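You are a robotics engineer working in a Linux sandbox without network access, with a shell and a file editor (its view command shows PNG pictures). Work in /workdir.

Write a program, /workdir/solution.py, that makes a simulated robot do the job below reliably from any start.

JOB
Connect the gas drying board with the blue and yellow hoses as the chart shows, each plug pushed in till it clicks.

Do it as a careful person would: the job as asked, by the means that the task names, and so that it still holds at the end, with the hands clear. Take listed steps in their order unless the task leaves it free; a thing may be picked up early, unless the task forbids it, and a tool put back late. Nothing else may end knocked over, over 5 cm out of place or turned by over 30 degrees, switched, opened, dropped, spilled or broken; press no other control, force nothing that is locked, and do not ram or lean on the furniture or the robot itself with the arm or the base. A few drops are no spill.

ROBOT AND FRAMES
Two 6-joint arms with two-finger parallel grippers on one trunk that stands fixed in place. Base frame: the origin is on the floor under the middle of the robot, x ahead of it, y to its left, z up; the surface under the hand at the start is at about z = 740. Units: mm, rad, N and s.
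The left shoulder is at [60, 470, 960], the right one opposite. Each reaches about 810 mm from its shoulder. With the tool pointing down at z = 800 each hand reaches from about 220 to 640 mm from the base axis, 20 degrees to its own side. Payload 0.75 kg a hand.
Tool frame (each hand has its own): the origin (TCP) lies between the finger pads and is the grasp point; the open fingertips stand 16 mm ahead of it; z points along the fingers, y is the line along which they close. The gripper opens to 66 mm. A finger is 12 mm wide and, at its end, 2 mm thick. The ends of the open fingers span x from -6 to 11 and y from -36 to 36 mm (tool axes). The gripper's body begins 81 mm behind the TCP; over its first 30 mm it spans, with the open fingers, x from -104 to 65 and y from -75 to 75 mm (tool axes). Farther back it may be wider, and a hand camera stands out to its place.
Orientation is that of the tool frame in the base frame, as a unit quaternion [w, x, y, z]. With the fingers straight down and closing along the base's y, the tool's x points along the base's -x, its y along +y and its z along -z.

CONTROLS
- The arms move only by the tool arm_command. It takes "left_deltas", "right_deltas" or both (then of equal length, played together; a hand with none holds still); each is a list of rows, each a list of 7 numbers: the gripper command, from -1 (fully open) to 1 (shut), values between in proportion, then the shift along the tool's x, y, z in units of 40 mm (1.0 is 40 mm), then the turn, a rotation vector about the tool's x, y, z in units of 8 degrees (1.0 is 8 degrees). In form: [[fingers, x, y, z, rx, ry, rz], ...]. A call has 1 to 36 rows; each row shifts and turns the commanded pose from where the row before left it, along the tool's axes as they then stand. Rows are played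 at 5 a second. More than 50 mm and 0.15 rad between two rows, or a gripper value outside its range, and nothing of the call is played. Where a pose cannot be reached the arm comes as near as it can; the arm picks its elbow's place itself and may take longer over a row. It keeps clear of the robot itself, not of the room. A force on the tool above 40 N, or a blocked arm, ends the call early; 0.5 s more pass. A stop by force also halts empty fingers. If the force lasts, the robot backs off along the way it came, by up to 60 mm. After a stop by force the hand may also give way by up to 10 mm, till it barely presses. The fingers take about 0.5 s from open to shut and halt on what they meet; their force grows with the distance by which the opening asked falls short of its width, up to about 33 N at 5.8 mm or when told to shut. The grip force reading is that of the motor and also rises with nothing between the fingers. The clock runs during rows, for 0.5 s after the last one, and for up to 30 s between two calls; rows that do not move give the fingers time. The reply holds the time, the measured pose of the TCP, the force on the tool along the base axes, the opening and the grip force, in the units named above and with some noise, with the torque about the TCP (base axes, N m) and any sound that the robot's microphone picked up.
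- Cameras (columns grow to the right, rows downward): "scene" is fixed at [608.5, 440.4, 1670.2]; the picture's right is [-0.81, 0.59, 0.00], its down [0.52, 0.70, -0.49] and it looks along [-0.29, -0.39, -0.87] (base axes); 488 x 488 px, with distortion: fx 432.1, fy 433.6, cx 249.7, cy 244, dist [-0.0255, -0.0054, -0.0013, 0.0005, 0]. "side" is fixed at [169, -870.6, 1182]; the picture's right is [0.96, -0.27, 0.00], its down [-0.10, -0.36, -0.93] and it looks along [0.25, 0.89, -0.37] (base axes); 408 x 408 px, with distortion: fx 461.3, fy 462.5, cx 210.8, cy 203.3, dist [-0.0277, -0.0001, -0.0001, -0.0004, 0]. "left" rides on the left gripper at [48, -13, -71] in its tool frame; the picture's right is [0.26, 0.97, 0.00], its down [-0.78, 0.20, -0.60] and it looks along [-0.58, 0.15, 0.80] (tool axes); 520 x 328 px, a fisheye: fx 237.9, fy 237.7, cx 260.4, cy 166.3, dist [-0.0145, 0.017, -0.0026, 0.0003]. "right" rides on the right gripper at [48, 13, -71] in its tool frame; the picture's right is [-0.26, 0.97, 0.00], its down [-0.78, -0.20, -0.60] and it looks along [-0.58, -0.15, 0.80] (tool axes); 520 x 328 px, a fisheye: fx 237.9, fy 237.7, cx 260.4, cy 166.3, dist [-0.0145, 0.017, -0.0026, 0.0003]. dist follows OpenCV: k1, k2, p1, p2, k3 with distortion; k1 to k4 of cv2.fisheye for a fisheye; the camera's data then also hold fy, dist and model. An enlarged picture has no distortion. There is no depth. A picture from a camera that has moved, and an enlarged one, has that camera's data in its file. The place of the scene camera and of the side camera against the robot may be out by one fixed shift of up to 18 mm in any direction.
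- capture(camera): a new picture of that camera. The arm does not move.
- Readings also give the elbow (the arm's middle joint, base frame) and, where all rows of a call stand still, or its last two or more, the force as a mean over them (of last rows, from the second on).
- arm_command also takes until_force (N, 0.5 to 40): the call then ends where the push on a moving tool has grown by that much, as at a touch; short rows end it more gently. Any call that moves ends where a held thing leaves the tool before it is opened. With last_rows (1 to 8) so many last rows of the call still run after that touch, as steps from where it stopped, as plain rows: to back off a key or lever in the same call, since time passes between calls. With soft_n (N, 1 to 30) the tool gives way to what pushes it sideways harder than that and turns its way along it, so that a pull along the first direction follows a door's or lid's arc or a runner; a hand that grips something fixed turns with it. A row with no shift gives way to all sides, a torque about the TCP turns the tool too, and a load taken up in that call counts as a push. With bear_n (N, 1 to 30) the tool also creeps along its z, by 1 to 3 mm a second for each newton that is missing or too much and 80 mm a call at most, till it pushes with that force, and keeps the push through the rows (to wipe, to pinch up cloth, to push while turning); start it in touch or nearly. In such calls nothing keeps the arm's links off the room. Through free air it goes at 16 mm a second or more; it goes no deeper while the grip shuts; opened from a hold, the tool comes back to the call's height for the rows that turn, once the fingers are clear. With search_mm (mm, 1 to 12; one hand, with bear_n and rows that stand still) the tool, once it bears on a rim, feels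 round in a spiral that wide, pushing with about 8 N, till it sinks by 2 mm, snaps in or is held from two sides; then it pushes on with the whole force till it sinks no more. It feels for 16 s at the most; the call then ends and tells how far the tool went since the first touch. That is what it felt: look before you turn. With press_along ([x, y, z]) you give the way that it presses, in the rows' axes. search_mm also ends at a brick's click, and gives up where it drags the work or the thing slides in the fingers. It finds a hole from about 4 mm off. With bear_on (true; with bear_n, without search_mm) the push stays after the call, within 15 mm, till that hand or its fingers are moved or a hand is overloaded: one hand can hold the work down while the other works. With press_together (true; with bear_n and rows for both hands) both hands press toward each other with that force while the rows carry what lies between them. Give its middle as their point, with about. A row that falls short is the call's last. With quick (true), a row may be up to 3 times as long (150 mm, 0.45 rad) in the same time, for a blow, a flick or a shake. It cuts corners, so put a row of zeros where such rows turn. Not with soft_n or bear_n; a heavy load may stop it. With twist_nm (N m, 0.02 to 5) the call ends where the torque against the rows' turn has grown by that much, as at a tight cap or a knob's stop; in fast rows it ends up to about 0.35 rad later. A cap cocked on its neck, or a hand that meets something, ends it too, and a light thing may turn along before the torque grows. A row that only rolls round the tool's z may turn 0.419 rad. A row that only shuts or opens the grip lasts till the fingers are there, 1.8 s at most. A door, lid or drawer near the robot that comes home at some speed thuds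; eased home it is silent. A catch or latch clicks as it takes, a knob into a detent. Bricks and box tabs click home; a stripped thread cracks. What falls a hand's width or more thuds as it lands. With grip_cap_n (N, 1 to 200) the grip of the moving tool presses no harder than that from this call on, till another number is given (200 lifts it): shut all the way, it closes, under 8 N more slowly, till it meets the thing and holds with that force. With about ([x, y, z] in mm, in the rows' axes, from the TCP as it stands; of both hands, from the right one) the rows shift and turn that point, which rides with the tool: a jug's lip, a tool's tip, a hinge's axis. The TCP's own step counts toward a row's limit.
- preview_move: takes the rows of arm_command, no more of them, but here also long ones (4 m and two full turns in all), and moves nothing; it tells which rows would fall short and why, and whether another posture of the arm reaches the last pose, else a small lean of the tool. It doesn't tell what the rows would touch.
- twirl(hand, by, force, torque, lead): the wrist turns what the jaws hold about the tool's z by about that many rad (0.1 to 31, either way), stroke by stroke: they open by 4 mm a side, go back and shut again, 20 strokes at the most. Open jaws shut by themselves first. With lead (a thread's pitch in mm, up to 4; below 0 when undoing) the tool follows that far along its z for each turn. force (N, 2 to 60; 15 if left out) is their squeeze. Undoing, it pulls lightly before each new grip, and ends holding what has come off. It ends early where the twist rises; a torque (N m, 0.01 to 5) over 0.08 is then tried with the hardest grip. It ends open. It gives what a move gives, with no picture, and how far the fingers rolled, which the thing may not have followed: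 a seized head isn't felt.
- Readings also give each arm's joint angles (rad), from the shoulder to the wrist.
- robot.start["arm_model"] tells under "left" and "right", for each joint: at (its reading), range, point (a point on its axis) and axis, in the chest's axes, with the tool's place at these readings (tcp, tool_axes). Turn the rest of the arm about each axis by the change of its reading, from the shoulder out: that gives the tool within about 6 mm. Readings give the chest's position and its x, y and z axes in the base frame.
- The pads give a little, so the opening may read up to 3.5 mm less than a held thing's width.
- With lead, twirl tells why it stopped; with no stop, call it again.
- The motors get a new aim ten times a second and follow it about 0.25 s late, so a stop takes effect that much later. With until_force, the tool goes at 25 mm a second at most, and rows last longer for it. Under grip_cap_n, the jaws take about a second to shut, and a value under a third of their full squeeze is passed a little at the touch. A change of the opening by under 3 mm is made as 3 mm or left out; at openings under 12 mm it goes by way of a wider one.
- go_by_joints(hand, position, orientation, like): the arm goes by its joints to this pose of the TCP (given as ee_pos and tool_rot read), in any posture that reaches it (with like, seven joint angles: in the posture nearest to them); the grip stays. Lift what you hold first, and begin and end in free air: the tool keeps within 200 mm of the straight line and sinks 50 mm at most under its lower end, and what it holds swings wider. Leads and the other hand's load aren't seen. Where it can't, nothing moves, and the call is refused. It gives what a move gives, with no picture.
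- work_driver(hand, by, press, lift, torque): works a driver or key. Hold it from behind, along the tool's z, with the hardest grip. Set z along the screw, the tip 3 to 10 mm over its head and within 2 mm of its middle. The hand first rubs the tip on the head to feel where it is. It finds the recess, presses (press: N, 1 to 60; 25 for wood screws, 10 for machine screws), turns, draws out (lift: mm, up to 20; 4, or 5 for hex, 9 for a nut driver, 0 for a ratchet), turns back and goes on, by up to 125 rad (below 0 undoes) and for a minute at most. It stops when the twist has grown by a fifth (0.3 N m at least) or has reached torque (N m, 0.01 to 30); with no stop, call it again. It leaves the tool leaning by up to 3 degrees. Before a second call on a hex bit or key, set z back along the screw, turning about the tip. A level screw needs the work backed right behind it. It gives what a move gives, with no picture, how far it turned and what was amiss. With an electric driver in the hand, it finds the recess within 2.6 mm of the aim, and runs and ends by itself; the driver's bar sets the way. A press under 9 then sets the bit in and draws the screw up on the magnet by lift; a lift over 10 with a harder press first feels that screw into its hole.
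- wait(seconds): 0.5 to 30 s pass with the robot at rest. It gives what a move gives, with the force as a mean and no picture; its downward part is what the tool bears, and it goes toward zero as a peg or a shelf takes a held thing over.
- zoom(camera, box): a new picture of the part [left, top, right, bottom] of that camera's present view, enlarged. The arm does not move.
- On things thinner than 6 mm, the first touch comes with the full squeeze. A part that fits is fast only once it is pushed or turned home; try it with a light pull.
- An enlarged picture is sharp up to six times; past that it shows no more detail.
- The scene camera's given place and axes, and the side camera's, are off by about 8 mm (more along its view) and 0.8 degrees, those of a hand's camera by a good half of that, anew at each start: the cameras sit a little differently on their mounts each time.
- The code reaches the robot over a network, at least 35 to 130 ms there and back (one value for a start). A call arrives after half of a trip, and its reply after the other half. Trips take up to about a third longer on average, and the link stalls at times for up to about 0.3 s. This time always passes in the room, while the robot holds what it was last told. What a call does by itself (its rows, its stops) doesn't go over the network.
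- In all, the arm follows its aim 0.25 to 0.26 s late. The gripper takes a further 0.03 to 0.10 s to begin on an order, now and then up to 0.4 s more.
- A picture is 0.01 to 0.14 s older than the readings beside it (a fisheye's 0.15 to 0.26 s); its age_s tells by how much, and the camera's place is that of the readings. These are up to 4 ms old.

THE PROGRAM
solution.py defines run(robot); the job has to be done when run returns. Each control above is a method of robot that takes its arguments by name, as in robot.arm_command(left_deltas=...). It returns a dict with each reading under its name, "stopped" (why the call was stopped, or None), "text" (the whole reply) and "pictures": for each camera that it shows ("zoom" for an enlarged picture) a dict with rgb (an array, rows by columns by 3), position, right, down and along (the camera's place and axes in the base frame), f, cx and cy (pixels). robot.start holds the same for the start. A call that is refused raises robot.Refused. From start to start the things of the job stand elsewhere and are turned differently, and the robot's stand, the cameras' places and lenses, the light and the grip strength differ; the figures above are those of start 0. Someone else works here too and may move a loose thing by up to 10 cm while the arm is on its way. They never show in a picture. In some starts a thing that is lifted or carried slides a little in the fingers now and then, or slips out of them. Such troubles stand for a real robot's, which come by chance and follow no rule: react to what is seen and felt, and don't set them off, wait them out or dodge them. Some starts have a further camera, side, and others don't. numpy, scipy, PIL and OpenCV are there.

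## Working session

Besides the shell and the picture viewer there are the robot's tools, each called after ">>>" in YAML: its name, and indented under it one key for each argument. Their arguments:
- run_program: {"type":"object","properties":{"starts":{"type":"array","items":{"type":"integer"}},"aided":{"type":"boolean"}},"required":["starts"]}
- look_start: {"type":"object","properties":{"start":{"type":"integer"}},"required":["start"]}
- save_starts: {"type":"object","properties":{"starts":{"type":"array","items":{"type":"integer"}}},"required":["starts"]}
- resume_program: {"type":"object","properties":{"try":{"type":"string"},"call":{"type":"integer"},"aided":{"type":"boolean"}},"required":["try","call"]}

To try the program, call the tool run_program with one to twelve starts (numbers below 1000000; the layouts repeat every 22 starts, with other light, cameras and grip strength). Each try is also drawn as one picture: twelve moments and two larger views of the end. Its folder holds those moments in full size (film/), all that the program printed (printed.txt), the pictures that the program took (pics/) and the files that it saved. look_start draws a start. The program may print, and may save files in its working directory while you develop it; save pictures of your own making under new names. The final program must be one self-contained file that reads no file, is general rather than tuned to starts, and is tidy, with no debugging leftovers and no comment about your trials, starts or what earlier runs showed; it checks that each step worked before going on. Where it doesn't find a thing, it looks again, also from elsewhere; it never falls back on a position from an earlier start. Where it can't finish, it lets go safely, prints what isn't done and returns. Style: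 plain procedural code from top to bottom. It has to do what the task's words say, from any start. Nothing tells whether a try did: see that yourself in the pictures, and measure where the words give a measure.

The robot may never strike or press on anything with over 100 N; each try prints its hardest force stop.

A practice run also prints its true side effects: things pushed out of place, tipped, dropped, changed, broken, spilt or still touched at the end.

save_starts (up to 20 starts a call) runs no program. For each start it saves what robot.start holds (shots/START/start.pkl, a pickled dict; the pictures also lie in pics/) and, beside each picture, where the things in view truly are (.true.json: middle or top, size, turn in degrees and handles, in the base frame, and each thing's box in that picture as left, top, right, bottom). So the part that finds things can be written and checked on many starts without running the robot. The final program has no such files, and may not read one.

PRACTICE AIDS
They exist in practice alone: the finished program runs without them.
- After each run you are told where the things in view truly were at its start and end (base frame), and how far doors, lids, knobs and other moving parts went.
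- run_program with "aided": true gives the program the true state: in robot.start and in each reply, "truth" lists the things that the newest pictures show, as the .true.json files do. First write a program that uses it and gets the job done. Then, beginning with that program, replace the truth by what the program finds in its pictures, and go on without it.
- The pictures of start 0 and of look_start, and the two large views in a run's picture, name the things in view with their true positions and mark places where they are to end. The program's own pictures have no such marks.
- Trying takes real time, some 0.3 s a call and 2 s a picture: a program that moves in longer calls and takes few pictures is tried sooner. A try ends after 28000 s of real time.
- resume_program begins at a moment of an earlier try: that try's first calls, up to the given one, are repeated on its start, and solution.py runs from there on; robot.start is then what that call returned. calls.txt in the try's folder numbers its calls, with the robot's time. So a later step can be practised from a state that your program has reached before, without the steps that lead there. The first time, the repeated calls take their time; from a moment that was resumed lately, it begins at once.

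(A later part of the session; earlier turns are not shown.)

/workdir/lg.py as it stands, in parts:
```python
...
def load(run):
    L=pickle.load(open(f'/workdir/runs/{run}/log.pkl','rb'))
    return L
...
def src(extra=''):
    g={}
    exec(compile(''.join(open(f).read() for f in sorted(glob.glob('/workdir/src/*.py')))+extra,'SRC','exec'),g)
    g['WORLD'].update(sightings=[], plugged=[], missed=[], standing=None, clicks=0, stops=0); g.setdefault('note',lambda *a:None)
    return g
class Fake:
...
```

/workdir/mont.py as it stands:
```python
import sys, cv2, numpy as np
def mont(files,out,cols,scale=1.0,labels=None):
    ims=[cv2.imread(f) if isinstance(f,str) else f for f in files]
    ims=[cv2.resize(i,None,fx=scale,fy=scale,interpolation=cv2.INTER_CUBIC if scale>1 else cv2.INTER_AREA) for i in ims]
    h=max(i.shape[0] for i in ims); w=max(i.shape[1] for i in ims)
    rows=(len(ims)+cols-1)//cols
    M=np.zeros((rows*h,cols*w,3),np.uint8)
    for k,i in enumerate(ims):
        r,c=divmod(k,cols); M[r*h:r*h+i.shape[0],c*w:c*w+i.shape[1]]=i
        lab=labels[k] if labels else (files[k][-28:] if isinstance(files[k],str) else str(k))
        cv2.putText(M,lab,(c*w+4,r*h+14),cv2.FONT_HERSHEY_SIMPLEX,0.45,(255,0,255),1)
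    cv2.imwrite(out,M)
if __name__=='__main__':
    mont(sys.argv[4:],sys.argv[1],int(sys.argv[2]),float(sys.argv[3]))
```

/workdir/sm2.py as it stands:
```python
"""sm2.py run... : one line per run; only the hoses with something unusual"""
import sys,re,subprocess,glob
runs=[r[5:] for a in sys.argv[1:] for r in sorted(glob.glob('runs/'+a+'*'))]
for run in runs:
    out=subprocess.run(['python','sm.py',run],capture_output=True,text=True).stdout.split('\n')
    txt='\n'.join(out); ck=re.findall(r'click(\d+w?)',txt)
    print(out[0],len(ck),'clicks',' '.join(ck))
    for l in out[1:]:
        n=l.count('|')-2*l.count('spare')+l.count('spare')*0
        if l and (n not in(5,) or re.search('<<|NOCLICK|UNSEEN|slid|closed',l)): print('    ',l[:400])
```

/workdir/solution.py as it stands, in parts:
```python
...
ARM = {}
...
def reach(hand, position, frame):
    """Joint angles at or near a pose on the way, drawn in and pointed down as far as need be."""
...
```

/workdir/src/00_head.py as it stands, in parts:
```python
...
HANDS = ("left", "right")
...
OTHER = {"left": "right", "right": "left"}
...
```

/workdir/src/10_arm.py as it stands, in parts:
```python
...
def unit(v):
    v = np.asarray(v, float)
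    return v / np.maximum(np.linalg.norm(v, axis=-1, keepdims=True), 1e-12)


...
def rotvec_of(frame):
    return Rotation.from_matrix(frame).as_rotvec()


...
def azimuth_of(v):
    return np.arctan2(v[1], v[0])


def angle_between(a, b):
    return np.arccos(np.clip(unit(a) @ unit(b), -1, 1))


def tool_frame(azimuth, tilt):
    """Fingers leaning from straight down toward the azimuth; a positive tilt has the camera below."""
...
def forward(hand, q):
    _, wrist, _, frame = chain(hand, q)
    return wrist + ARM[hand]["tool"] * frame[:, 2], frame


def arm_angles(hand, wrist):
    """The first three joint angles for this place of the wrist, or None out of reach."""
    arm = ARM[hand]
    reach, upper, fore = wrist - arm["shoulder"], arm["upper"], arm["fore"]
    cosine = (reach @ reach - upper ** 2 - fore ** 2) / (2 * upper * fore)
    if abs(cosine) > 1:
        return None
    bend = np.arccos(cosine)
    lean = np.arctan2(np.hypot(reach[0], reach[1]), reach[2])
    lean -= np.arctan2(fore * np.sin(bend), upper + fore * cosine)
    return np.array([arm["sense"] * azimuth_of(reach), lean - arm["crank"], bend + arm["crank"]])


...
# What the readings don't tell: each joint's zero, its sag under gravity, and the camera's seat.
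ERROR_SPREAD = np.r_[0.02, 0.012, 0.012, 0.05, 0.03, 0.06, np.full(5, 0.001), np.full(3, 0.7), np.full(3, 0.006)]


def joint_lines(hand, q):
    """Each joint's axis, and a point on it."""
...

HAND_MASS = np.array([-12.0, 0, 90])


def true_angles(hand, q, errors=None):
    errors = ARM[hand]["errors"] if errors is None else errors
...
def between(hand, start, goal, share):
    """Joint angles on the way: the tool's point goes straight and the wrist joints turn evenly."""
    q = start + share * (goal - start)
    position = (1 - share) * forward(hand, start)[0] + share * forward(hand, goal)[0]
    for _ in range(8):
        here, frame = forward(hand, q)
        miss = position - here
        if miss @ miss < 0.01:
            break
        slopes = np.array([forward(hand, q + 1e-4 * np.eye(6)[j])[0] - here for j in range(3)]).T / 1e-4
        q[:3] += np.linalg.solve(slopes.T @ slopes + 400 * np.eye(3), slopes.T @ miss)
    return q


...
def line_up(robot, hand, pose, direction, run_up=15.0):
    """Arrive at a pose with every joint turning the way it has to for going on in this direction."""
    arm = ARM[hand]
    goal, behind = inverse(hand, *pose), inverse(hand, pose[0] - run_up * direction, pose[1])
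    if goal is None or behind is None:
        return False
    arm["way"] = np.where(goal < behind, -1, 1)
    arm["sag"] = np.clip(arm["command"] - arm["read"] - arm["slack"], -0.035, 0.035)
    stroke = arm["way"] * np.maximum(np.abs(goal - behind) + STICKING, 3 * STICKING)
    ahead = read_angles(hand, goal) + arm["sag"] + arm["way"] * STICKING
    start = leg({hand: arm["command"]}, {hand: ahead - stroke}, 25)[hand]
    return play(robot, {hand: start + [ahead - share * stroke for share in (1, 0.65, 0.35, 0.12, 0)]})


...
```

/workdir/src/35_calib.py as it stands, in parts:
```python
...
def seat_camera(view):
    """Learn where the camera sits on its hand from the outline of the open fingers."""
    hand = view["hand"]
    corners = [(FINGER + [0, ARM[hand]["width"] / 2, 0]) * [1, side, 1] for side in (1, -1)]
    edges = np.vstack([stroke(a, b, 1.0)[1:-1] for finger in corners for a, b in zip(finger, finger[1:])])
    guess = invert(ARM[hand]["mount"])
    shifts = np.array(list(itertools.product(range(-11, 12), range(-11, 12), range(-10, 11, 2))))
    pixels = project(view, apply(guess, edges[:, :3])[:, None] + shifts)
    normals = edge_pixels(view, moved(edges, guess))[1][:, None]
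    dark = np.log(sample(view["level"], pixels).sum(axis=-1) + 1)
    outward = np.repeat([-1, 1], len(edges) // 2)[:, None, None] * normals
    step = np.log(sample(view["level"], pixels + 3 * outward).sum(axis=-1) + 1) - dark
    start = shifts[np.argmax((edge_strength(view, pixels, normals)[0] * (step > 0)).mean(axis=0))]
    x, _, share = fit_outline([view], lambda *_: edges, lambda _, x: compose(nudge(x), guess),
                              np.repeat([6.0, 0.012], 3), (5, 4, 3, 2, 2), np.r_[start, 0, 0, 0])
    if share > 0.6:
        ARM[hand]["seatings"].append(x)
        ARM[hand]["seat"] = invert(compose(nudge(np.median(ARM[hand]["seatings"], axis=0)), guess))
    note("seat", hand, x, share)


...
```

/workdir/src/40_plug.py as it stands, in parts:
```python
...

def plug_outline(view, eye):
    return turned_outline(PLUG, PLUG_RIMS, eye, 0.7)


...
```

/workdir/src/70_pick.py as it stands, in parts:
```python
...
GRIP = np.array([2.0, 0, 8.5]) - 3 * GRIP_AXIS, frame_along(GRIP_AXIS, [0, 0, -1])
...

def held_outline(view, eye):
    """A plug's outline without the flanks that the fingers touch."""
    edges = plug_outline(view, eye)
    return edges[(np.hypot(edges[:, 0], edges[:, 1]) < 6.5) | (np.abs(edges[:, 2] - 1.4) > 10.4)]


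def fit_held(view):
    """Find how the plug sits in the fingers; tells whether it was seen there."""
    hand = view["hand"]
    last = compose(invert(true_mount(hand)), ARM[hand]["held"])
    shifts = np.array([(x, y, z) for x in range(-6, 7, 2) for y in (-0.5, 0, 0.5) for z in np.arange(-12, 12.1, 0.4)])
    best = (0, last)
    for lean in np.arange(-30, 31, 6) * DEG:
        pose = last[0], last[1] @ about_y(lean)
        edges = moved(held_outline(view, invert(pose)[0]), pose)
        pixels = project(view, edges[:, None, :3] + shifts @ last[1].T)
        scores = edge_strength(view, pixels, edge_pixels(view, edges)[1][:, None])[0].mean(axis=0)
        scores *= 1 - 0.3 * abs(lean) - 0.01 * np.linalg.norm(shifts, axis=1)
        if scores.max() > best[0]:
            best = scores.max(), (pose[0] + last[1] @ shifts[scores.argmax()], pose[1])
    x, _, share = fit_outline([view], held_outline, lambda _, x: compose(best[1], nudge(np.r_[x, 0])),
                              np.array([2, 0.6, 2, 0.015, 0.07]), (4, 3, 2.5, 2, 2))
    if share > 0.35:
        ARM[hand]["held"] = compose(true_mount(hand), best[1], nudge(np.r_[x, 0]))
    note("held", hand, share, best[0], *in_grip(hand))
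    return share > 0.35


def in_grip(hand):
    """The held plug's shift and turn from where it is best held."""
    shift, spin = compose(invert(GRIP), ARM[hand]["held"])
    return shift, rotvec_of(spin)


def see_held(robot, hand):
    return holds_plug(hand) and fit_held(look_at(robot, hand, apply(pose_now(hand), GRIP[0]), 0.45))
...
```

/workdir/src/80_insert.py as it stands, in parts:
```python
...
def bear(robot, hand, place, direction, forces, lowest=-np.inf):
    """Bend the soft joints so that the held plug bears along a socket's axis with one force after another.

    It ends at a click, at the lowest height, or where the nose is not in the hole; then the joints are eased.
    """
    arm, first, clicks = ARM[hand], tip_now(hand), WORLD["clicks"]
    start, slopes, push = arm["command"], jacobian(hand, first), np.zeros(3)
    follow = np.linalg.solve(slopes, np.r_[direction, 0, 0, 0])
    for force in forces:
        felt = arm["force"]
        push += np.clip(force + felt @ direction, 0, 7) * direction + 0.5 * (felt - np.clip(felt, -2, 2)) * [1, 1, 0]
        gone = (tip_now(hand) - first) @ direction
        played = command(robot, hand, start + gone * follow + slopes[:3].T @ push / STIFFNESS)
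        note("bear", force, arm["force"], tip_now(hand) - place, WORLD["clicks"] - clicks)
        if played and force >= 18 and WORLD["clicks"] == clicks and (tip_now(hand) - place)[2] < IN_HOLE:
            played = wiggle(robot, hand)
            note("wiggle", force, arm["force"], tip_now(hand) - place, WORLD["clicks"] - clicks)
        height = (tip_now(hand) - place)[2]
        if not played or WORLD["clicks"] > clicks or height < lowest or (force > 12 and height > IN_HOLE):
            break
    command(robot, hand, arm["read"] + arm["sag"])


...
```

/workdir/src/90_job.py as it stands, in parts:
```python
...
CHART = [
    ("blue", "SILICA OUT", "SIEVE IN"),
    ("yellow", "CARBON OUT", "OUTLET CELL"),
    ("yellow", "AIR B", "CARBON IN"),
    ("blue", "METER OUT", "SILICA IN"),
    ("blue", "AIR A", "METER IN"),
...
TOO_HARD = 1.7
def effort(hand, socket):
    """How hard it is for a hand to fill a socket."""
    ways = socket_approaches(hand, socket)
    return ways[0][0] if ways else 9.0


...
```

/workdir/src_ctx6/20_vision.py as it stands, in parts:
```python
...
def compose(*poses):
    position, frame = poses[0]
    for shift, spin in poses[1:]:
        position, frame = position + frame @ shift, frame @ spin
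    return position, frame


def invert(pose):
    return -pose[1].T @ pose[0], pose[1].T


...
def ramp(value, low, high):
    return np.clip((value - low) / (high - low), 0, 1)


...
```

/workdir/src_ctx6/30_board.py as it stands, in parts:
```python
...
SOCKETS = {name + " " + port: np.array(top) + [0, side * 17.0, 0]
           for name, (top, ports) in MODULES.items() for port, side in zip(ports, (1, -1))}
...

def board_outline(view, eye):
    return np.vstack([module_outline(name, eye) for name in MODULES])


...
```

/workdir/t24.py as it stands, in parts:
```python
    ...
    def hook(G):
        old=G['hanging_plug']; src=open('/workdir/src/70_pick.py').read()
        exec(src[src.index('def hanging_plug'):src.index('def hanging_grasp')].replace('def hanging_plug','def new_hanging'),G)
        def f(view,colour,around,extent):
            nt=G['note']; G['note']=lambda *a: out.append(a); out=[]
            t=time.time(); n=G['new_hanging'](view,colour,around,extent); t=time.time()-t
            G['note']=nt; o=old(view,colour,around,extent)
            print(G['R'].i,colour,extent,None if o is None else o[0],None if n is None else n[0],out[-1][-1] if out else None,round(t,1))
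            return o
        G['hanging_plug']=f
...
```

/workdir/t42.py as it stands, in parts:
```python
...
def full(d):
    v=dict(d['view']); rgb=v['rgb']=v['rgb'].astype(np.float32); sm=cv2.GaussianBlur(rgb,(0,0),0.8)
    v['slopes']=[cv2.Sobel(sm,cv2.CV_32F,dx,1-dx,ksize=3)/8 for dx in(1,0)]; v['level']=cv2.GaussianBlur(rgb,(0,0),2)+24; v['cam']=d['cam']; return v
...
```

```bash
cd /workdir && python - <<'E'
import re
def sub(f,a,b,n=1):
    s=open('src/'+f).read(); assert s.count(a)==n,(f,a,s.count(a)); open('src/'+f,'w').write(s.replace(a,b))
for f in ('20_vision.py','30_board.py','40_plug.py'):
    s=open('src/'+f).read()
    s=re.sub(r'\breaches\b','spans',s); s=re.sub(r'\breach_mm\b','span_mm',s); s=re.sub(r'\breach\b','span',s)
    open('src/'+f,'w').write(s)
s=open('src/70_pick.py').read(); s=re.sub(r'\breaches\b','spans',s); open('src/70_pick.py','w').write(s)
sub('10_arm.py','''    reach, upper, fore = wrist - arm["shoulder"], arm["upper"], arm["fore"]
    cosine = (reach @ reach - upper''','''    offset, upper, fore = wrist - arm["shoulder"], arm["upper"], arm["fore"]
    cosine = (offset @ offset - upper''')
sub('10_arm.py','np.hypot(reach[0], reach[1]), reach[2])','np.hypot(offset[0], offset[1]), offset[2])')
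sub('10_arm.py','azimuth_of(reach)','azimuth_of(offset)')
sub('10_arm.py','        here, frame = forward(hand, q)\n','        here = forward(hand, q)[0]\n')
sub('10_arm.py','    stroke = arm["way"]','    swing = arm["way"]')
sub('10_arm.py','ahead - stroke}','ahead - swing}')
sub('10_arm.py','share * stroke for','share * swing for')
sub('10_arm.py','''def angle_between(a, b):
    return np.arccos(np.clip(unit(a) @ unit(b), -1, 1))


''','')
sub('10_arm.py','''

HAND_MASS = np.array([-12.0, 0, 90])
''','')
sub('10_arm.py','''np.full(3, 0.7), np.full(3, 0.006)]
''','''np.full(3, 0.7), np.full(3, 0.006)]
# The hand's centre of mass, from the wrist, in tool axes.
HAND_MASS = np.array([-12.0, 0, 90])
''')
sub('80_insert.py','    follow = np.linalg.solve','    straight = np.linalg.solve')
sub('80_insert.py','gone * follow +','gone * straight +')
g='''def in_grip(hand):
    """The held plug's shift and turn from where it is best held."""
    shift, spin = compose(invert(GRIP), ARM[hand]["held"])
    return shift, rotvec_of(spin)


'''
sub('70_pick.py',g,'')
open('dbg0.py','a').write('\n'+g)
# outlines take the eye alone
sub('30_board.py','def board_outline(view, eye):','def board_outline(eye):')
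sub('40_plug.py','def plug_outline(view, eye):','def plug_outline(eye):')
sub('70_pick.py','def held_outline(view, eye):','def held_outline(eye):')
sub('70_pick.py','plug_outline(view, eye)','plug_outline(eye)')
sub('70_pick.py','held_outline(view, invert(pose)[0])','held_outline(invert(pose)[0])')
sub('20_vision.py','outline(view, invert(pose)[0])','outline(invert(pose)[0])')
sub('35_calib.py','lambda *_: edges','lambda _: edges')
E
grep -n "span" src/20_vision.py src/30_board.py src/40_plug.py | grep '"""' ; python final.py && ./mk.sh e13.py; sed -n '/^def gravity_load/,/^def true_mount/p' src/10_arm.py
```

```text
unused ['run'] dups set()
unused in plug_scores {'row'}
1779 lines
def gravity_load(hand, q):
    """Roughly the torque (N m) with which the arm's weight turns each joint."""
    axes, points = joint_lines(hand, q)
    frame = chain(hand, q)[3]
    masses = np.array([(points[1] + points[2]) / 2, (points[2] + points[3]) / 2, points[3] + frame @ HAND_MASS])
    carried = np.array([[0, 0, 0], [8, 7, 10], [0, 7, 10], [0, 0, 10], [0, 0, 10], [0, 0, 10]]) / 1000
    arms = carried @ masses - carried.sum(axis=1)[:, None] * points
    return axes[:, 1] * arms[:, 0] - axes[:, 0] * arms[:, 1]


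def true_angles(hand, q, errors=None):
    errors = ARM[hand]["errors"] if errors is None else errors
    return q + errors[:6] + np.r_[0, errors[6:11]] * gravity_load(hand, q)


def true_mount(hand, errors=None):
```

>>> run_program:
  starts: [68,73,79,81,83,85]

```text
start 68: the program ran to its end; ended at 942 s after 499 calls; force stops 0; side effects: none; picture: runs/034_start68/film.png
truly, at the start (base frame, mm): blue gas hose middle [329.0, 407.0, 743.0]; blue hose plug middle [329.0, 309.0, 747.0], turned -173.0 degrees; blue hose plug middle [368.0, 317.0, 747.0], turned 16.0 degrees; blue gas hose middle [383.0, -316.0, 743.0]; blue hose plug middle [335.0, -230.0, 747.0], turned 21.0 degrees; blue hose plug middle [373.0, -218.0, 747.0], turned -165.0 degrees; blue gas hose middle [481.0, 388.0, 743.0]; blue hose plug middle [495.0, 290.0, 747.0], turned -165.0 degrees; blue hose plug middle [530.0, 305.0, 747.0], turned 20.0 degrees; blue gas hose middle [600.0, -342.0, 743.0]; blue hose plug middle [569.0, -249.0, 747.0], turned 10.0 degrees; blue hose plug middle [609.0, -244.0, 747.0], turned -177.0 degrees; blue gas hose middle [625.0, 392.0, 743.0]; blue hose plug middle [633.0, 294.0, 747.0], turned -168.0 degrees; blue hose plug middle [671.0, 306.0, 747.0], turned 21.0 degrees; yellow gas hose middle [416.0, 396.0, 747.0]
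truly, at the end (base frame, mm): blue gas hose middle [532.0, 80.0, 872.0]; blue hose plug middle [447.0, 62.0, 800.0], turned 13.0 degrees; blue hose plug middle [543.0, 145.0, 855.0], turned 168.0 degrees; blue gas hose middle [524.0, -22.0, 871.0]; blue hose plug middle [444.0, 6.0, 800.0], turned 161.0 degrees; blue hose plug middle [527.0, -89.0, 855.0], turned -4.0 degrees; blue gas hose middle [564.0, 37.0, 872.0]; blue hose plug middle [541.0, 111.0, 855.0], turned 170.0 degrees; blue hose plug middle [530.0, -54.0, 855.0], turned -3.0 degrees; blue gas hose middle [477.0, -91.0, 853.0]; blue hose plug middle [437.0, -83.0, 800.0], turned -5.0 degrees; blue hose plug middle [441.0, -28.0, 800.0], turned -167.0 degrees; blue gas hose middle [482.0, 174.0, 839.0]; blue hose plug middle [455.0, 186.0, 801.0], turned -171.0 degrees; blue hose plug middle [450.0, 97.0, 801.0], turned 10.0 degrees; yellow gas hose middle [529.0, 129.0, 870.0]

start 73: the program ran to its end; ended at 1040 s after 539 calls; force stops 0; side effects: none; picture: runs/034_start73/film.png
truly, at the start (base frame, mm): blue gas hose middle [307.0, 450.0, 743.0]; blue hose plug middle [254.0, 366.0, 747.0], turned -16.0 degrees; blue hose plug middle [293.0, 354.0, 747.0], turned -19.0 degrees; blue gas hose middle [332.0, -249.0, 745.0]; blue hose plug middle [276.0, -165.0, 747.0], turned 22.0 degrees; blue hose plug middle [312.0, -157.0, 747.0], turned 24.0 degrees; blue gas hose middle [469.0, 487.0, 743.0]; blue hose plug middle [444.0, 392.0, 747.0], turned 172.0 degrees; blue hose plug middle [484.0, 390.0, 747.0], turned 1.0 degrees; blue gas hose middle [476.0, -238.0, 743.0]; blue hose plug middle [439.0, -147.0, 747.0], turned 13.0 degrees; blue hose plug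 middle [478.0, -140.0, 747.0], turned -173.0 degrees; blue gas hose middle [615.0, 493.0, 743.0]; blue hose plug middle [590.0, 398.0, 747.0], turned 172.0 degrees; blue hose plug middle [630.0, 396.0, 747.0], turned 2.0 degrees; yellow gas hose middle [410.0, 489.0, 745.0]
truly, at the end (base frame, mm): blue gas hose middle [432.0, 247.0, 857.0]; blue hose plug middle [395.0, 281.0, 800.0], turned -1.0 degrees; blue hose plug middle [392.0, 191.0, 800.0], turned 178.0 degrees; blue gas hose middle [414.0, 47.0, 884.0]; blue hose plug middle [387.0, 67.0, 800.0], turned -164.0 degrees; blue hose plug middle [384.0, 11.0, 800.0], turned -4.0 degrees; blue gas hose middle [508.0, 134.0, 873.0]; blue hose plug middle [483.0, 208.0, 855.0], turned 157.0 degrees; blue hose plug middle [476.0, 42.0, 855.0], turned 9.0 degrees; blue gas hose middle [470.0, 75.0, 872.0]; blue hose plug middle [388.0, 101.0, 800.0], turned 161.0 degrees; blue hose plug middle [474.0, 8.0, 855.0], turned 4.0 degrees; blue gas hose middle [451.0, 230.0, 848.0]; blue hose plug middle [484.0, 242.0, 855.0], turned 166.0 degrees; blue hose plug middle [391.0, 157.0, 801.0], turned 27.0 degrees; yellow gas hose middle [438.0, 174.0, 854.0]

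start 79: the program ran to its end; ended at 1139 s after 601 calls; force stops 0; side effects: none; picture: runs/034_start79/film.png
truly, at the start (base frame, mm): blue gas hose middle [337.0, 502.0, 743.0]; blue hose plug middle [304.0, 409.0, 747.0], turned 168.0 degrees; blue hose plug middle [344.0, 404.0, 747.0], turned -3.0 degrees; blue gas hose middle [325.0, -237.0, 743.0]; blue hose plug middle [309.0, -140.0, 747.0], turned 1.0 degrees; blue hose plug middle [349.0, -142.0, 747.0], turned 175.0 degrees; blue gas hose middle [529.0, 477.0, 743.0]; blue hose plug middle [491.0, 386.0, 747.0], turned 165.0 degrees; blue hose plug middle [531.0, 379.0, 747.0], turned -6.0 degrees; blue gas hose middle [563.0, -249.0, 743.0]; blue hose plug middle [536.0, -154.0, 747.0], turned 7.0 degrees; blue hose plug middle [576.0, -151.0, 747.0], turned -179.0 degrees; blue gas hose middle [627.0, 456.0, 743.0]; blue hose plug middle [574.0, 373.0, 747.0], turned 155.0 degrees; blue hose plug middle [612.0, 359.0, 747.0], turned -16.0 degrees; yellow gas hose middle [455.0, 465.0, 743.0]
truly, at the end (base frame, mm): blue gas hose middle [479.0, 183.0, 875.0]; blue hose plug middle [499.0, 254.0, 855.0], turned 37.0 degrees; blue hose plug middle [419.0, 156.0, 800.0], turned -165.0 degrees; blue gas hose middle [473.0, 43.0, 874.0]; blue hose plug middle [429.0, 66.0, 800.0], turned 162.0 degrees; blue hose plug middle [434.0, 11.0, 800.0], turned 6.0 degrees; blue gas hose middle [540.0, 152.0, 872.0]; blue hose plug middle [503.0, 220.0, 855.0], turned 178.0 degrees; blue hose plug middle [520.0, 55.0, 855.0], turned 8.0 degrees; blue gas hose middle [498.0, 40.0, 858.0]; blue hose plug middle [524.0, 21.0, 855.0], turned 17.0 degrees; blue hose plug middle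 [425.0, 100.0, 800.0], turned -164.0 degrees; blue gas hose middle [448.0, 246.0, 843.0]; blue hose plug middle [415.0, 190.0, 800.0], turned -160.0 degrees; blue hose plug middle [406.0, 279.0, 800.0], turned 10.0 degrees; yellow gas hose middle [471.0, 169.0, 851.0]

start 81: the program ran to its end; ended at 957 s after 512 calls; force stops 0; side effects: none; picture: runs/034_start81/film.png
truly, at the start (base frame, mm): blue gas hose middle [385.0, 312.0, 743.0]; blue hose plug middle [375.0, 214.0, 747.0], turned -179.0 degrees; blue hose plug middle [415.0, 218.0, 747.0], turned 11.0 degrees; blue gas hose middle [425.0, -395.0, 743.0]; blue hose plug middle [382.0, -307.0, 747.0], turned 17.0 degrees; blue hose plug middle [420.0, -297.0, 747.0], turned -169.0 degrees; blue gas hose middle [539.0, 353.0, 743.0]; blue hose plug middle [547.0, 255.0, 747.0], turned -168.0 degrees; blue hose plug middle [586.0, 266.0, 747.0], turned 21.0 degrees; blue gas hose middle [595.0, -402.0, 743.0]; blue hose plug middle [554.0, -313.0, 747.0], turned 16.0 degrees; blue hose plug middle [593.0, -304.0, 747.0], turned -170.0 degrees; blue gas hose middle [679.0, 340.0, 743.0]; blue hose plug middle [642.0, 249.0, 747.0], turned 165.0 degrees; blue hose plug middle [681.0, 242.0, 747.0], turned -6.0 degrees; yellow gas hose middle [475.0, 314.0, 743.0]
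truly, at the end (base frame, mm): blue gas hose middle [599.0, 2.0, 902.0]; blue hose plug middle [567.0, -90.0, 855.0], turned 17.0 degrees; blue hose plug middle [548.0, 74.0, 855.0], turned -163.0 degrees; blue gas hose middle [551.0, -64.0, 888.0]; blue hose plug middle [472.0, -46.0, 801.0], turned 145.0 degrees; blue hose plug middle [571.0, -125.0, 855.0], turned 2.0 degrees; blue gas hose middle [531.0, 78.0, 863.0]; blue hose plug middle [544.0, 108.0, 855.0], turned 178.0 degrees; blue hose plug middle [465.0, 9.0, 800.0], turned -19.0 degrees; blue gas hose middle [523.0, -134.0, 845.0]; blue hose plug middle [481.0, -136.0, 800.0], turned 20.0 degrees; blue hose plug middle [475.0, -80.0, 800.0], turned 178.0 degrees; blue gas hose middle [487.0, 124.0, 837.0]; blue hose plug middle [450.0, 132.0, 800.0], turned -163.0 degrees; blue hose plug middle [461.0, 43.0, 800.0], turned -5.0 degrees; yellow gas hose middle [539.0, 86.0, 865.0]

start 83: the program ran to its end; ended at 1013 s after 540 calls; force stops 0; side effects: none; picture: runs/034_start83/film.png
truly, at the start (base frame, mm): blue gas hose middle [448.0, 497.0, 745.0]; blue hose plug middle [438.0, 399.0, 747.0], turned -174.0 degrees; blue hose plug middle [479.0, 404.0, 747.0], turned -171.0 degrees; blue gas hose middle [374.0, -267.0, 743.0]; blue hose plug middle [348.0, -173.0, 747.0], turned 5.0 degrees; blue hose plug middle [388.0, -169.0, 747.0], turned 6.0 degrees; blue gas hose middle [561.0, 437.0, 743.0]; blue hose plug middle [549.0, 339.0, 747.0], turned -180.0 degrees; blue hose plug middle [589.0, 342.0, 747.0], turned 10.0 degrees; blue gas hose middle [588.0, -271.0, 743.0]; blue hose plug middle [587.0, -172.0, 747.0], turned -8.0 degrees; blue hose plug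 middle [627.0, -180.0, 747.0], turned 165.0 degrees; blue gas hose middle [688.0, 443.0, 743.0]; blue hose plug middle [659.0, 349.0, 747.0], turned 170.0 degrees; blue hose plug middle [699.0, 345.0, 747.0], turned -1.0 degrees; yellow gas hose middle [475.0, 413.0, 743.0]
truly, at the end (base frame, mm): blue gas hose middle [565.0, 63.0, 864.0]; blue hose plug middle [570.0, 136.0, 855.0], turned 158.0 degrees; blue hose plug middle [524.0, -23.0, 855.0], turned 17.0 degrees; blue gas hose middle [527.0, 10.0, 872.0]; blue hose plug middle [453.0, 54.0, 800.0], turned 145.0 degrees; blue hose plug middle [515.0, -56.0, 855.0], turned 1.0 degrees; blue gas hose middle [540.0, 173.0, 854.0]; blue hose plug middle [579.0, 169.0, 855.0], turned 175.0 degrees; blue hose plug middle [469.0, 108.0, 800.0], turned 14.0 degrees; blue gas hose middle [467.0, -47.0, 843.0]; blue hose plug middle [428.0, -32.0, 800.0], turned -16.0 degrees; blue hose plug middle [444.0, 22.0, 801.0], turned 160.0 degrees; blue gas hose middle [528.0, 184.0, 851.0]; blue hose plug middle [478.0, 141.0, 800.0], turned -174.0 degrees; blue hose plug middle [502.0, 228.0, 800.0], turned 4.0 degrees; yellow gas hose middle [539.0, 108.0, 857.0]

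start 85: the program ran to its end; ended at 1037 s after 556 calls; force stops 0; side effects: none; picture: runs/034_start85/film.png
truly, at the start (base frame, mm): blue gas hose middle [384.0, 444.0, 743.0]; blue hose plug middle [371.0, 346.0, 747.0], turned 180.0 degrees; blue hose plug middle [411.0, 349.0, 747.0], turned 9.0 degrees; blue gas hose middle [383.0, -258.0, 743.0]; blue hose plug middle [354.0, -164.0, 747.0], turned 8.0 degrees; blue hose plug middle [394.0, -161.0, 747.0], turned -178.0 degrees; blue gas hose middle [525.0, 464.0, 745.0]; blue hose plug middle [538.0, 364.0, 747.0], turned 15.0 degrees; blue hose plug middle [567.0, 379.0, 747.0], turned 14.0 degrees; blue gas hose middle [529.0, -279.0, 743.0]; blue hose plug middle [538.0, -181.0, 747.0], turned -13.0 degrees; blue hose plug middle [576.0, -192.0, 747.0], turned 160.0 degrees; blue gas hose middle [603.0, 455.0, 743.0]; blue hose plug middle [627.0, 359.0, 747.0], turned -158.0 degrees; blue hose plug middle [662.0, 377.0, 747.0], turned 28.0 degrees; yellow gas hose middle [484.0, 441.0, 743.0]
truly, at the end (base frame, mm): blue gas hose middle [595.0, 113.0, 902.0]; blue hose plug middle [564.0, 19.0, 855.0], turned 31.0 degrees; blue hose plug middle [540.0, 183.0, 855.0], turned -179.0 degrees; blue gas hose middle [547.0, 47.0, 888.0]; blue hose plug middle [467.0, 60.0, 800.0], turned 170.0 degrees; blue hose plug middle [569.0, -15.0, 855.0], turned 15.0 degrees; blue gas hose middle [514.0, 197.0, 856.0]; blue hose plug middle [536.0, 217.0, 855.0], turned -175.0 degrees; blue hose plug middle [459.0, 116.0, 800.0], turned 11.0 degrees; blue gas hose middle [521.0, -28.0, 843.0]; blue hose plug middle [479.0, -29.0, 800.0], turned 8.0 degrees; blue hose plug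 middle [472.0, 27.0, 800.0], turned -159.0 degrees; blue gas hose middle [486.0, 205.0, 851.0]; blue hose plug middle [454.0, 149.0, 800.0], turned -169.0 degrees; blue hose plug middle [441.0, 239.0, 800.0], turned -3.0 degrees; yellow gas hose middle [524.0, 147.0, 860.0]
```

```bash
cd /workdir && python sm2.py 034 && ls runs/034_start68 runs/034_start68/film | head -40
```

```text
## 034_start68  14 clicks 22 18w 18w 22 22w 22 18w 18w 18w 18w 18w 18w 18 18w
## 034_start73  14 clicks 18w 22w 18w 22 18w 22 18w 18w 22 22 18w 18w 18 18w
     153 AIR B CARBON IN:  |153 slid@167(-1.09,1.68,-0.16) |167l |181lr slid@184(-1.27,1.51,-0.17) slid@186(-1.43,1.52,-0.16) click18w |197r spare |211 out15.37 |224l click22 |240
     459 FILTER OUT OUTLET OVEN:  |459 |473r |485lr click18 |504r |510r click18w |526
## 034_start79  14 clicks 18w 22 18w 22 18w 22 18 22 22w 22w 22w 18w 18 18w
     30 SILICA OUT SIEVE IN:  |30 slid@45(-1.83,2.82,-0.0) |45l |58lr click18w |75l slid@78(-1.76,2.68,0.0) slid@81(-1.72,2.65,0.0) click22 |94
     255 METER OUT SILICA IN:  |255 |268l |282lr click18 |299r spare |315 out-1.69 |326l |337l click22 |362
## 034_start81  14 clicks 18w 18w 18w 18w 18w 18w 18 25w 22 22w 18w 18w 18w 18w
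     157 AIR B CARBON IN:  |157 |170l |182lr |189lr click18w |207l click18w |223
     224 METER OUT SILICA IN:  |224 |243l |256lr |263lr click18 |280l click25w |300
## 034_start83  14 clicks 18w 18w 18w 18w 18w 22 18w 18w 18w 22w 18w 18w 18 22
     150 AIR B CARBON IN:  |150 |163l |175lr click18w |192r spare slid@195(0.58,-2.73,-0.01) slid@198(0.89,-2.63,-0.0) |206 out |218l click22 |240
## 034_start85  14 clicks 18w 18w 18w 18w 18w 22 22 18w 22w 22w 18w 22 22 18w
     89 CARBON OUT OUTLET CELL:  |89 |102r |114lr |122lr click18w |143r click18w |161
runs/034_start68:
calls.txt
film
film.png
log.pkl
notes.txt
pics
printed.txt
solution.py

runs/034_start68/film:
00_0s.png
01_35s.png
02_71s.png
03_118s.png
04_167s.png
05_239s.png
06_370s.png
07_499s.png
08_646s.png
09_746s.png
10_829s.png
11_942s.png
```

View /workdir/runs/034_start79/film.png

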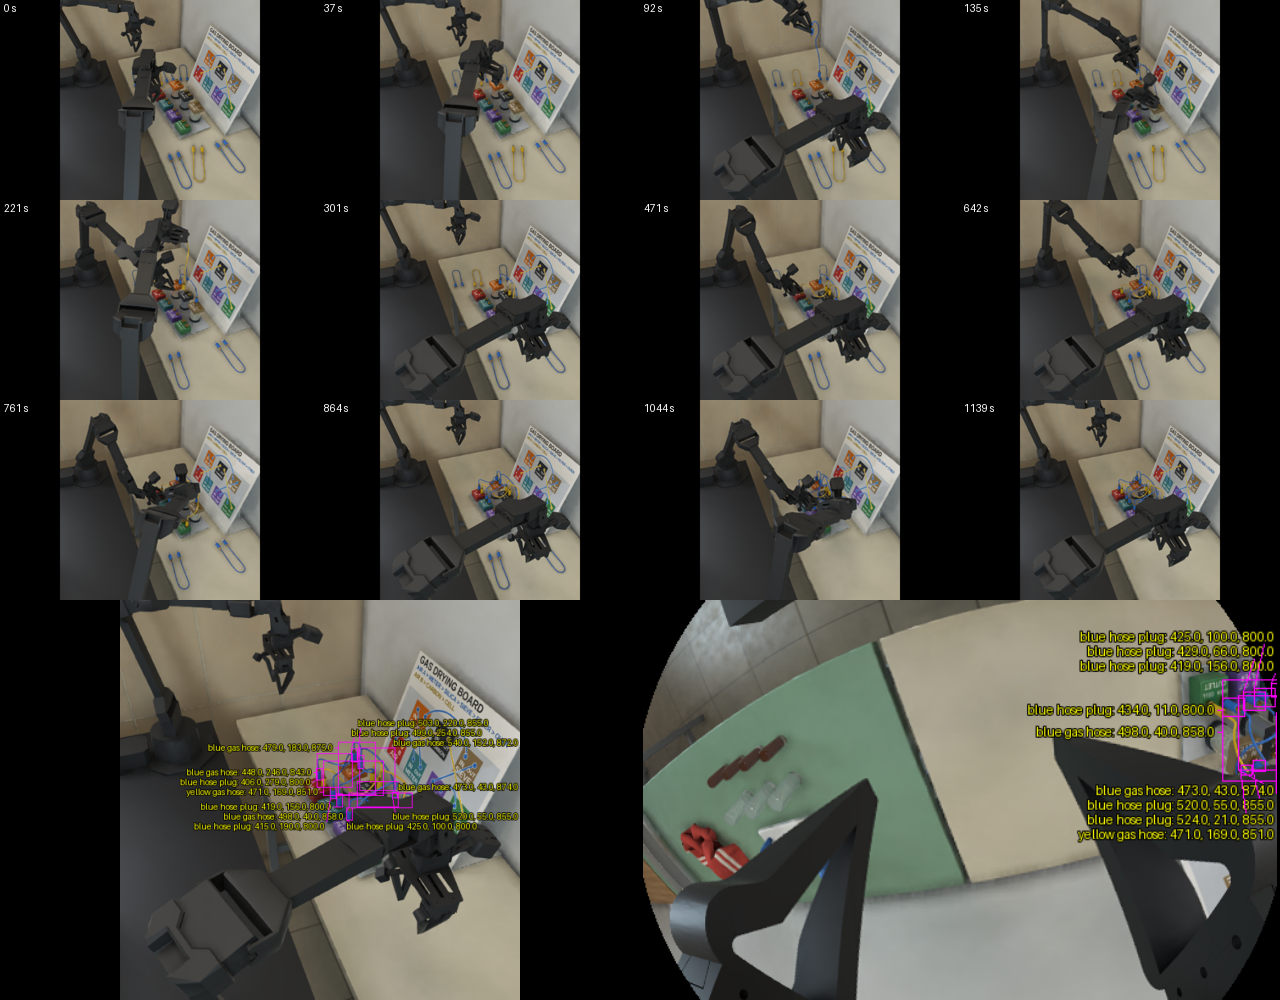

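```bash
cd /workdir && ls runs/034_start68/pics | tail -9; tail -5 runs/034_start68/calls.txt | cut -c1-200; grep -h "plugs" runs/034_start85/notes.txt | cut -c1-220; cat > endpics.py <<'E'
"""endpics.py out prefix k : k-th last zoom picture of each run"""
import sys,glob,cv2,numpy as np
from mont import mont
ims=[];lab=[]
for r in sorted(glob.glob('runs/'+sys.argv[2]+'*')):
    fs=sorted(glob.glob(r+'/pics/*zoom*.png'),key=lambda f:int(f.split('/')[-1].split('_')[0]))
    for k in sys.argv[3].split(','):
        im=cv2.imread(fs[-int(k)]); im=cv2.resize(im,(int(sys.argv[5]),int(int(sys.argv[5])*im.shape[0]/im.shape[1])),interpolation=cv2.INTER_AREA)
        ims.append((255*(im/255.)**0.75).astype(np.uint8)); lab.append(r[9:])
mont(ims,sys.argv[1],int(sys.argv[4]),1,lab)
E
python endpics.py v/a.png 034 3 3 520
```

```text
539_zoom.png
541_zoom.json
541_zoom.png
543_zoom.json
543_zoom.png
546_zoom.json
546_zoom.png
548_zoom.json
548_zoom.png
495 935.1 s arm_command
496 935.2 s zoom
497 937.9 s arm_command
498 938.0 s zoom
499 941.5 s arm_command
34 plugs left blue [622.32 367.89 112.91] [365.2  352.23  95.48] [656.54 386.13 117.55] [405.18 355.66  95.13] [562.55 387.37  98.22] [532.7  372.07 109.  ]
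92 plugs right yellow [ 491.71 -168.55  -98.58] [ 451.72 -162.23 -100.42]
165 plugs left yellow [444.67 348.81  90.41] [484.75 343.92  87.78]
264 plugs left blue [533.29 369.46 121.44] [562.64 387.64 118.96] [658.24 385.58 118.05] [624.04 367.26 113.16]
327 plugs left blue [655.89 384.92 117.32] [621.68 366.7  112.76]
415 plugs right blue [ 392.88 -159.06  -89.04] [ 352.62 -161.8   -88.53] [ 575.18 -188.08 -105.72] [ 536.6  -177.02 -104.85]
483 plugs right blue [ 537.15 -176.88 -104.89] [ 575.8  -188.08 -104.8 ]
```

View /workdir/v/a.png

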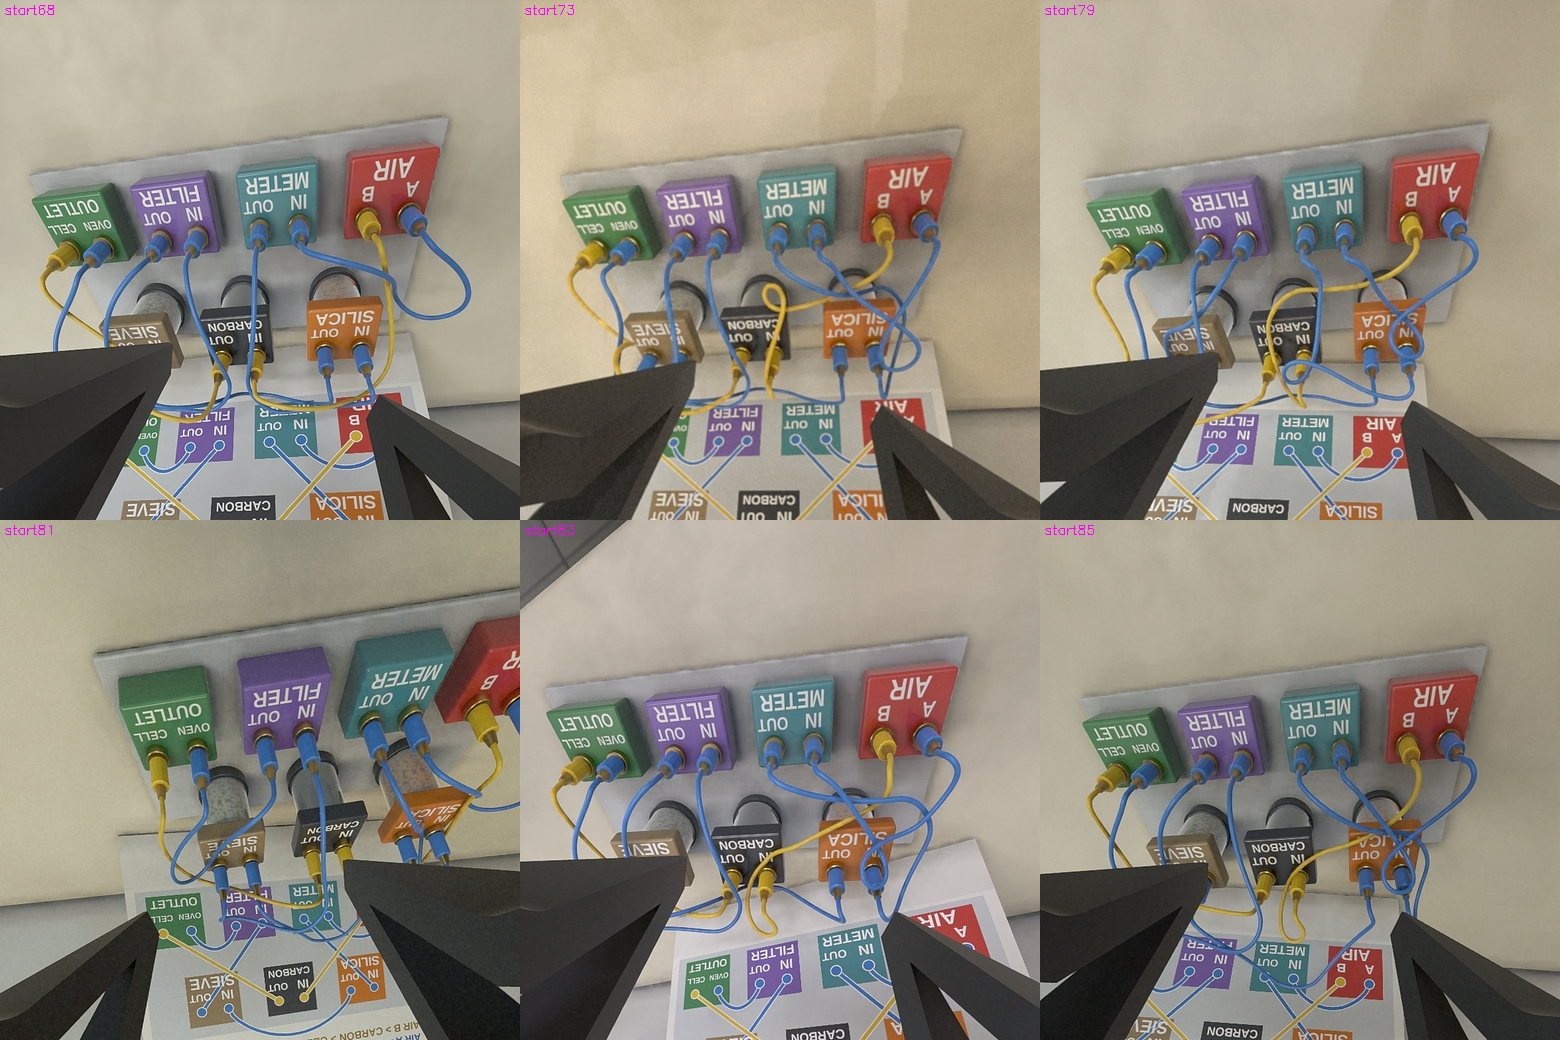

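```bash
cd /workdir && cat > t47.py <<'E'
import lg,numpy as np,pickle,itertools,sys
np.set_printoptions(precision=2,suppress=True,linewidth=200)
G=lg.src(); W=G['WORLD']
B=pickle.load(open('v/boards.pkl','rb'))
print(type(B)); 
try:
    A=np.array([np.ravel(b)[:3] for b in (B.values() if isinstance(B,dict) else B)],float); print(A[:22])
except Exception as e: print(e, list(B.items())[:2])
for s in (0,1,2,22,23):
    st=pickle.load(open(f'shots/{s}/start.pkl','rb')); G['read_arms'](lg.Fake(st)); print(s,G['ARM']['left']['shoulder'],G['ARM']['right']['shoulder'])
E
python t47.py
```

```text
<class 'dict'>
[[416.5  -25.5   -0.05]
 [446.5    6.    -0.14]
 [436.    30.    -0.02]
 [439.   -22.5    0.  ]
 [394.    -4.5    0.03]
 [461.5   31.5    0.07]
 [416.5   42.    -0.02]
 [389.5  148.5   -0.07]
 [404.5  108.    -0.05]
 [353.5   10.5    0.03]
 [364.    -6.     0.02]
 [449.5    6.     0.  ]
 [428.5  -27.     0.  ]
 [403.   129.     0.07]
 [424.   -21.    -0.12]
 [473.5  -13.5    0.12]
 [380.5   -3.     0.07]
 [434.5   79.5   -0.31]
 [358.   -10.5    0.12]
 [463.    93.     0.21]
 [406.    34.5    0.17]
 [436.   142.5    0.1 ]]
0 [ 60. 470. 960.] [  60. -470.  960.]
1 [ 60. 470. 960.] [  60. -470.  960.]
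2 [ 60. 470. 960.] [  60. -470.  960.]
22 [ 60. 470. 960.] [  60. -470.  960.]
23 [ 60. 470. 960.] [  60. -470.  960.]
```

```bash
cd /workdir && cat > t47.py <<'E'
import lg,numpy as np,pickle,itertools,sys
np.set_printoptions(precision=2,suppress=True,linewidth=200)
G=lg.src(); W=G['WORLD']; globals().update({k:G[k] for k in('effort','SOCKETS','HANDS','OTHER','TOO_HARD','CHART','ramp')})
st=pickle.load(open('shots/0/start.pkl','rb')); G['read_arms'](lg.Fake(st))
def plan(x,y,yaw):
    W['place']=np.array([x,y,yaw]); W['board']=G['board_at'](W['place']); W['plugged']=[]; bad=[]; ho=0
    for c,*ss in CHART:
        own=dict(zip(HANDS,sorted(ss,key=lambda s:-SOCKETS[s][1])))
        hard=[h for h in HANDS if effort(h,own[h])>TOO_HARD]
        firsts=[(OTHER[hard[0]],own[hard[0]])] if hard else [(h,own[h]) for h in HANDS]
        base=list(W['plugged'])
        for h,s in firsts:
            W['plugged']=list(base)
            if effort(h,s)>5: bad.append(f'{h[0]}:{s}')
            W['plugged']=base+[s]; o=OTHER[h]; t=[k for k in ss if k!=s][0]
            if effort(o,t)>TOO_HARD:
                ho+=1
                sp=min((k for k in SOCKETS if k not in W['plugged']),key=lambda k:effort(o,k)+effort(h,k)+3*ramp(np.linalg.norm(SOCKETS[k]-SOCKETS[s]),130,230)+SOCKETS[k][0]/150)
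                if effort(o,sp)>5 or effort(h,sp)>5 or np.linalg.norm(SOCKETS[sp]-SOCKETS[s])>235: bad.append(f'spare {sp} for {t} ({effort(o,t):.1f})')
                if effort(h,t)>TOO_HARD: bad.append(f'both {t} {effort(o,t):.1f} {effort(h,t):.1f}')
        W['plugged']=base+ss
    return ho,bad
if __name__=='__main__':
  for x,y in itertools.product((340,370,420,460,490),(-50,0,80,130,160)):
    for yaw in (-0.3,-0.12,0,0.12,0.25):
        ho,bad=plan(x,y,yaw)
        if bad: print(x,y,yaw,ho,sorted(set(bad)))
E
time python t47.py | cut -c1-200
```

```text
340 -50 0.25 1 ['spare OUTLET OVEN for OUTLET OVEN (9.0)']
370 -50 0.25 1 ['spare OUTLET OVEN for OUTLET OVEN (9.0)']
420 -50 0.12 1 ['spare OUTLET OVEN for OUTLET OVEN (9.0)']
420 -50 0.25 1 ['spare OUTLET OVEN for OUTLET OVEN (9.0)']
460 -50 0 1 ['spare OUTLET OVEN for OUTLET OVEN (9.0)']
460 -50 0.12 1 ['spare OUTLET OVEN for OUTLET OVEN (9.0)']
460 -50 0.25 1 ['spare OUTLET OVEN for OUTLET OVEN (9.0)']
490 -50 -0.12 2 ['spare OUTLET OVEN for OUTLET OVEN (9.0)']
490 -50 0 2 ['spare OUTLET OVEN for OUTLET OVEN (9.0)']
490 -50 0.12 2 ['spare OUTLET OVEN for OUTLET OVEN (9.0)']
490 -50 0.25 3 ['spare FILTER OUT for SIEVE OUT (9.0)', 'spare OUTLET OVEN for OUTLET OVEN (9.0)']
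490 0 0.25 1 ['spare OUTLET OVEN for OUTLET OVEN (9.0)']
real	1m21.299s
user	1m19.984s
sys	0m0.088s
```

```bash
cd /workdir && cat > t48.py <<'E'
import t47,numpy as np,pickle,itertools,sys
from t47 import G,W,effort
C=list(t47.CHART)
for x,y,yaw in [(420,-30,0),(420,-45,0),(440,-36,-.03),(440,-45,0.03),(460,-30,0),(460,-40,0.03),(460,-50,0),(475,-15,.12),(490,-15,.12),(490,-30,.15),(490,-50,.12),(490,-50,.25),(420,-50,.25),(380,-50,.25)]:
    r=[]
    for order in ([0,1,2,3,4,5,6],[0,1,2,3,5,6,4],[0,1,2,3,6,4,5]):
        t47.CHART=[C[k] for k in order]; r.append(t47.plan(x,y,yaw))
    W['plugged']=[s for c in C[:6] for s in c[1:]]; e1=effort('left','FILTER OUT')
    W['plugged']=[]; e0=effort('left','FILTER OUT')
    print(x,y,yaw,round(e0,2),round(e1,2),r)
E
python t48.py | cut -c1-260
```

```text
420 -30 0 0.23 0.82 [(0, []), (0, []), (0, [])]
420 -45 0 0.6 1.22 [(0, []), (0, []), (0, [])]
440 -36 -0.03 0.58 1.07 [(0, []), (0, []), (0, [])]
440 -45 0.03 0.92 1.61 [(0, []), (0, []), (0, [])]
460 -30 0 0.76 1.28 [(0, []), (0, []), (0, [])]
460 -40 0.03 1.08 1.73 [(1, ['spare OUTLET OVEN for OUTLET OVEN (9.0)']), (1, []), (0, [])]
460 -50 0 1.24 1.9 [(1, ['spare OUTLET OVEN for OUTLET OVEN (9.0)']), (1, []), (0, [])]
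475 -15 0.12 0.88 1.63 [(0, []), (0, []), (0, [])]
490 -15 0.12 1.12 1.87 [(1, ['spare OUTLET OVEN for OUTLET OVEN (9.0)']), (1, []), (0, [])]
490 -30 0.15 1.56 2.5 [(1, ['spare OUTLET OVEN for OUTLET OVEN (9.0)']), (1, []), (0, [])]
490 -50 0.12 2.21 9.0 [(2, ['spare OUTLET OVEN for OUTLET OVEN (9.0)']), (2, []), (2, [])]
490 -50 0.25 2.41 9.0 [(3, ['spare FILTER OUT for SIEVE OUT (9.0)', 'spare OUTLET OVEN for OUTLET OVEN (9.0)']), (3, []), (3, ['spare SIEVE OUT for SIEVE OUT (9.0)'])]
420 -50 0.25 1.11 2.56 [(1, ['spare OUTLET OVEN for OUTLET OVEN (9.0)']), (1, []), (0, [])]
380 -50 0.25 0.7 2.08 [(1, ['spare OUTLET OVEN for OUTLET OVEN (9.0)']), (1, []), (0, [])]
```

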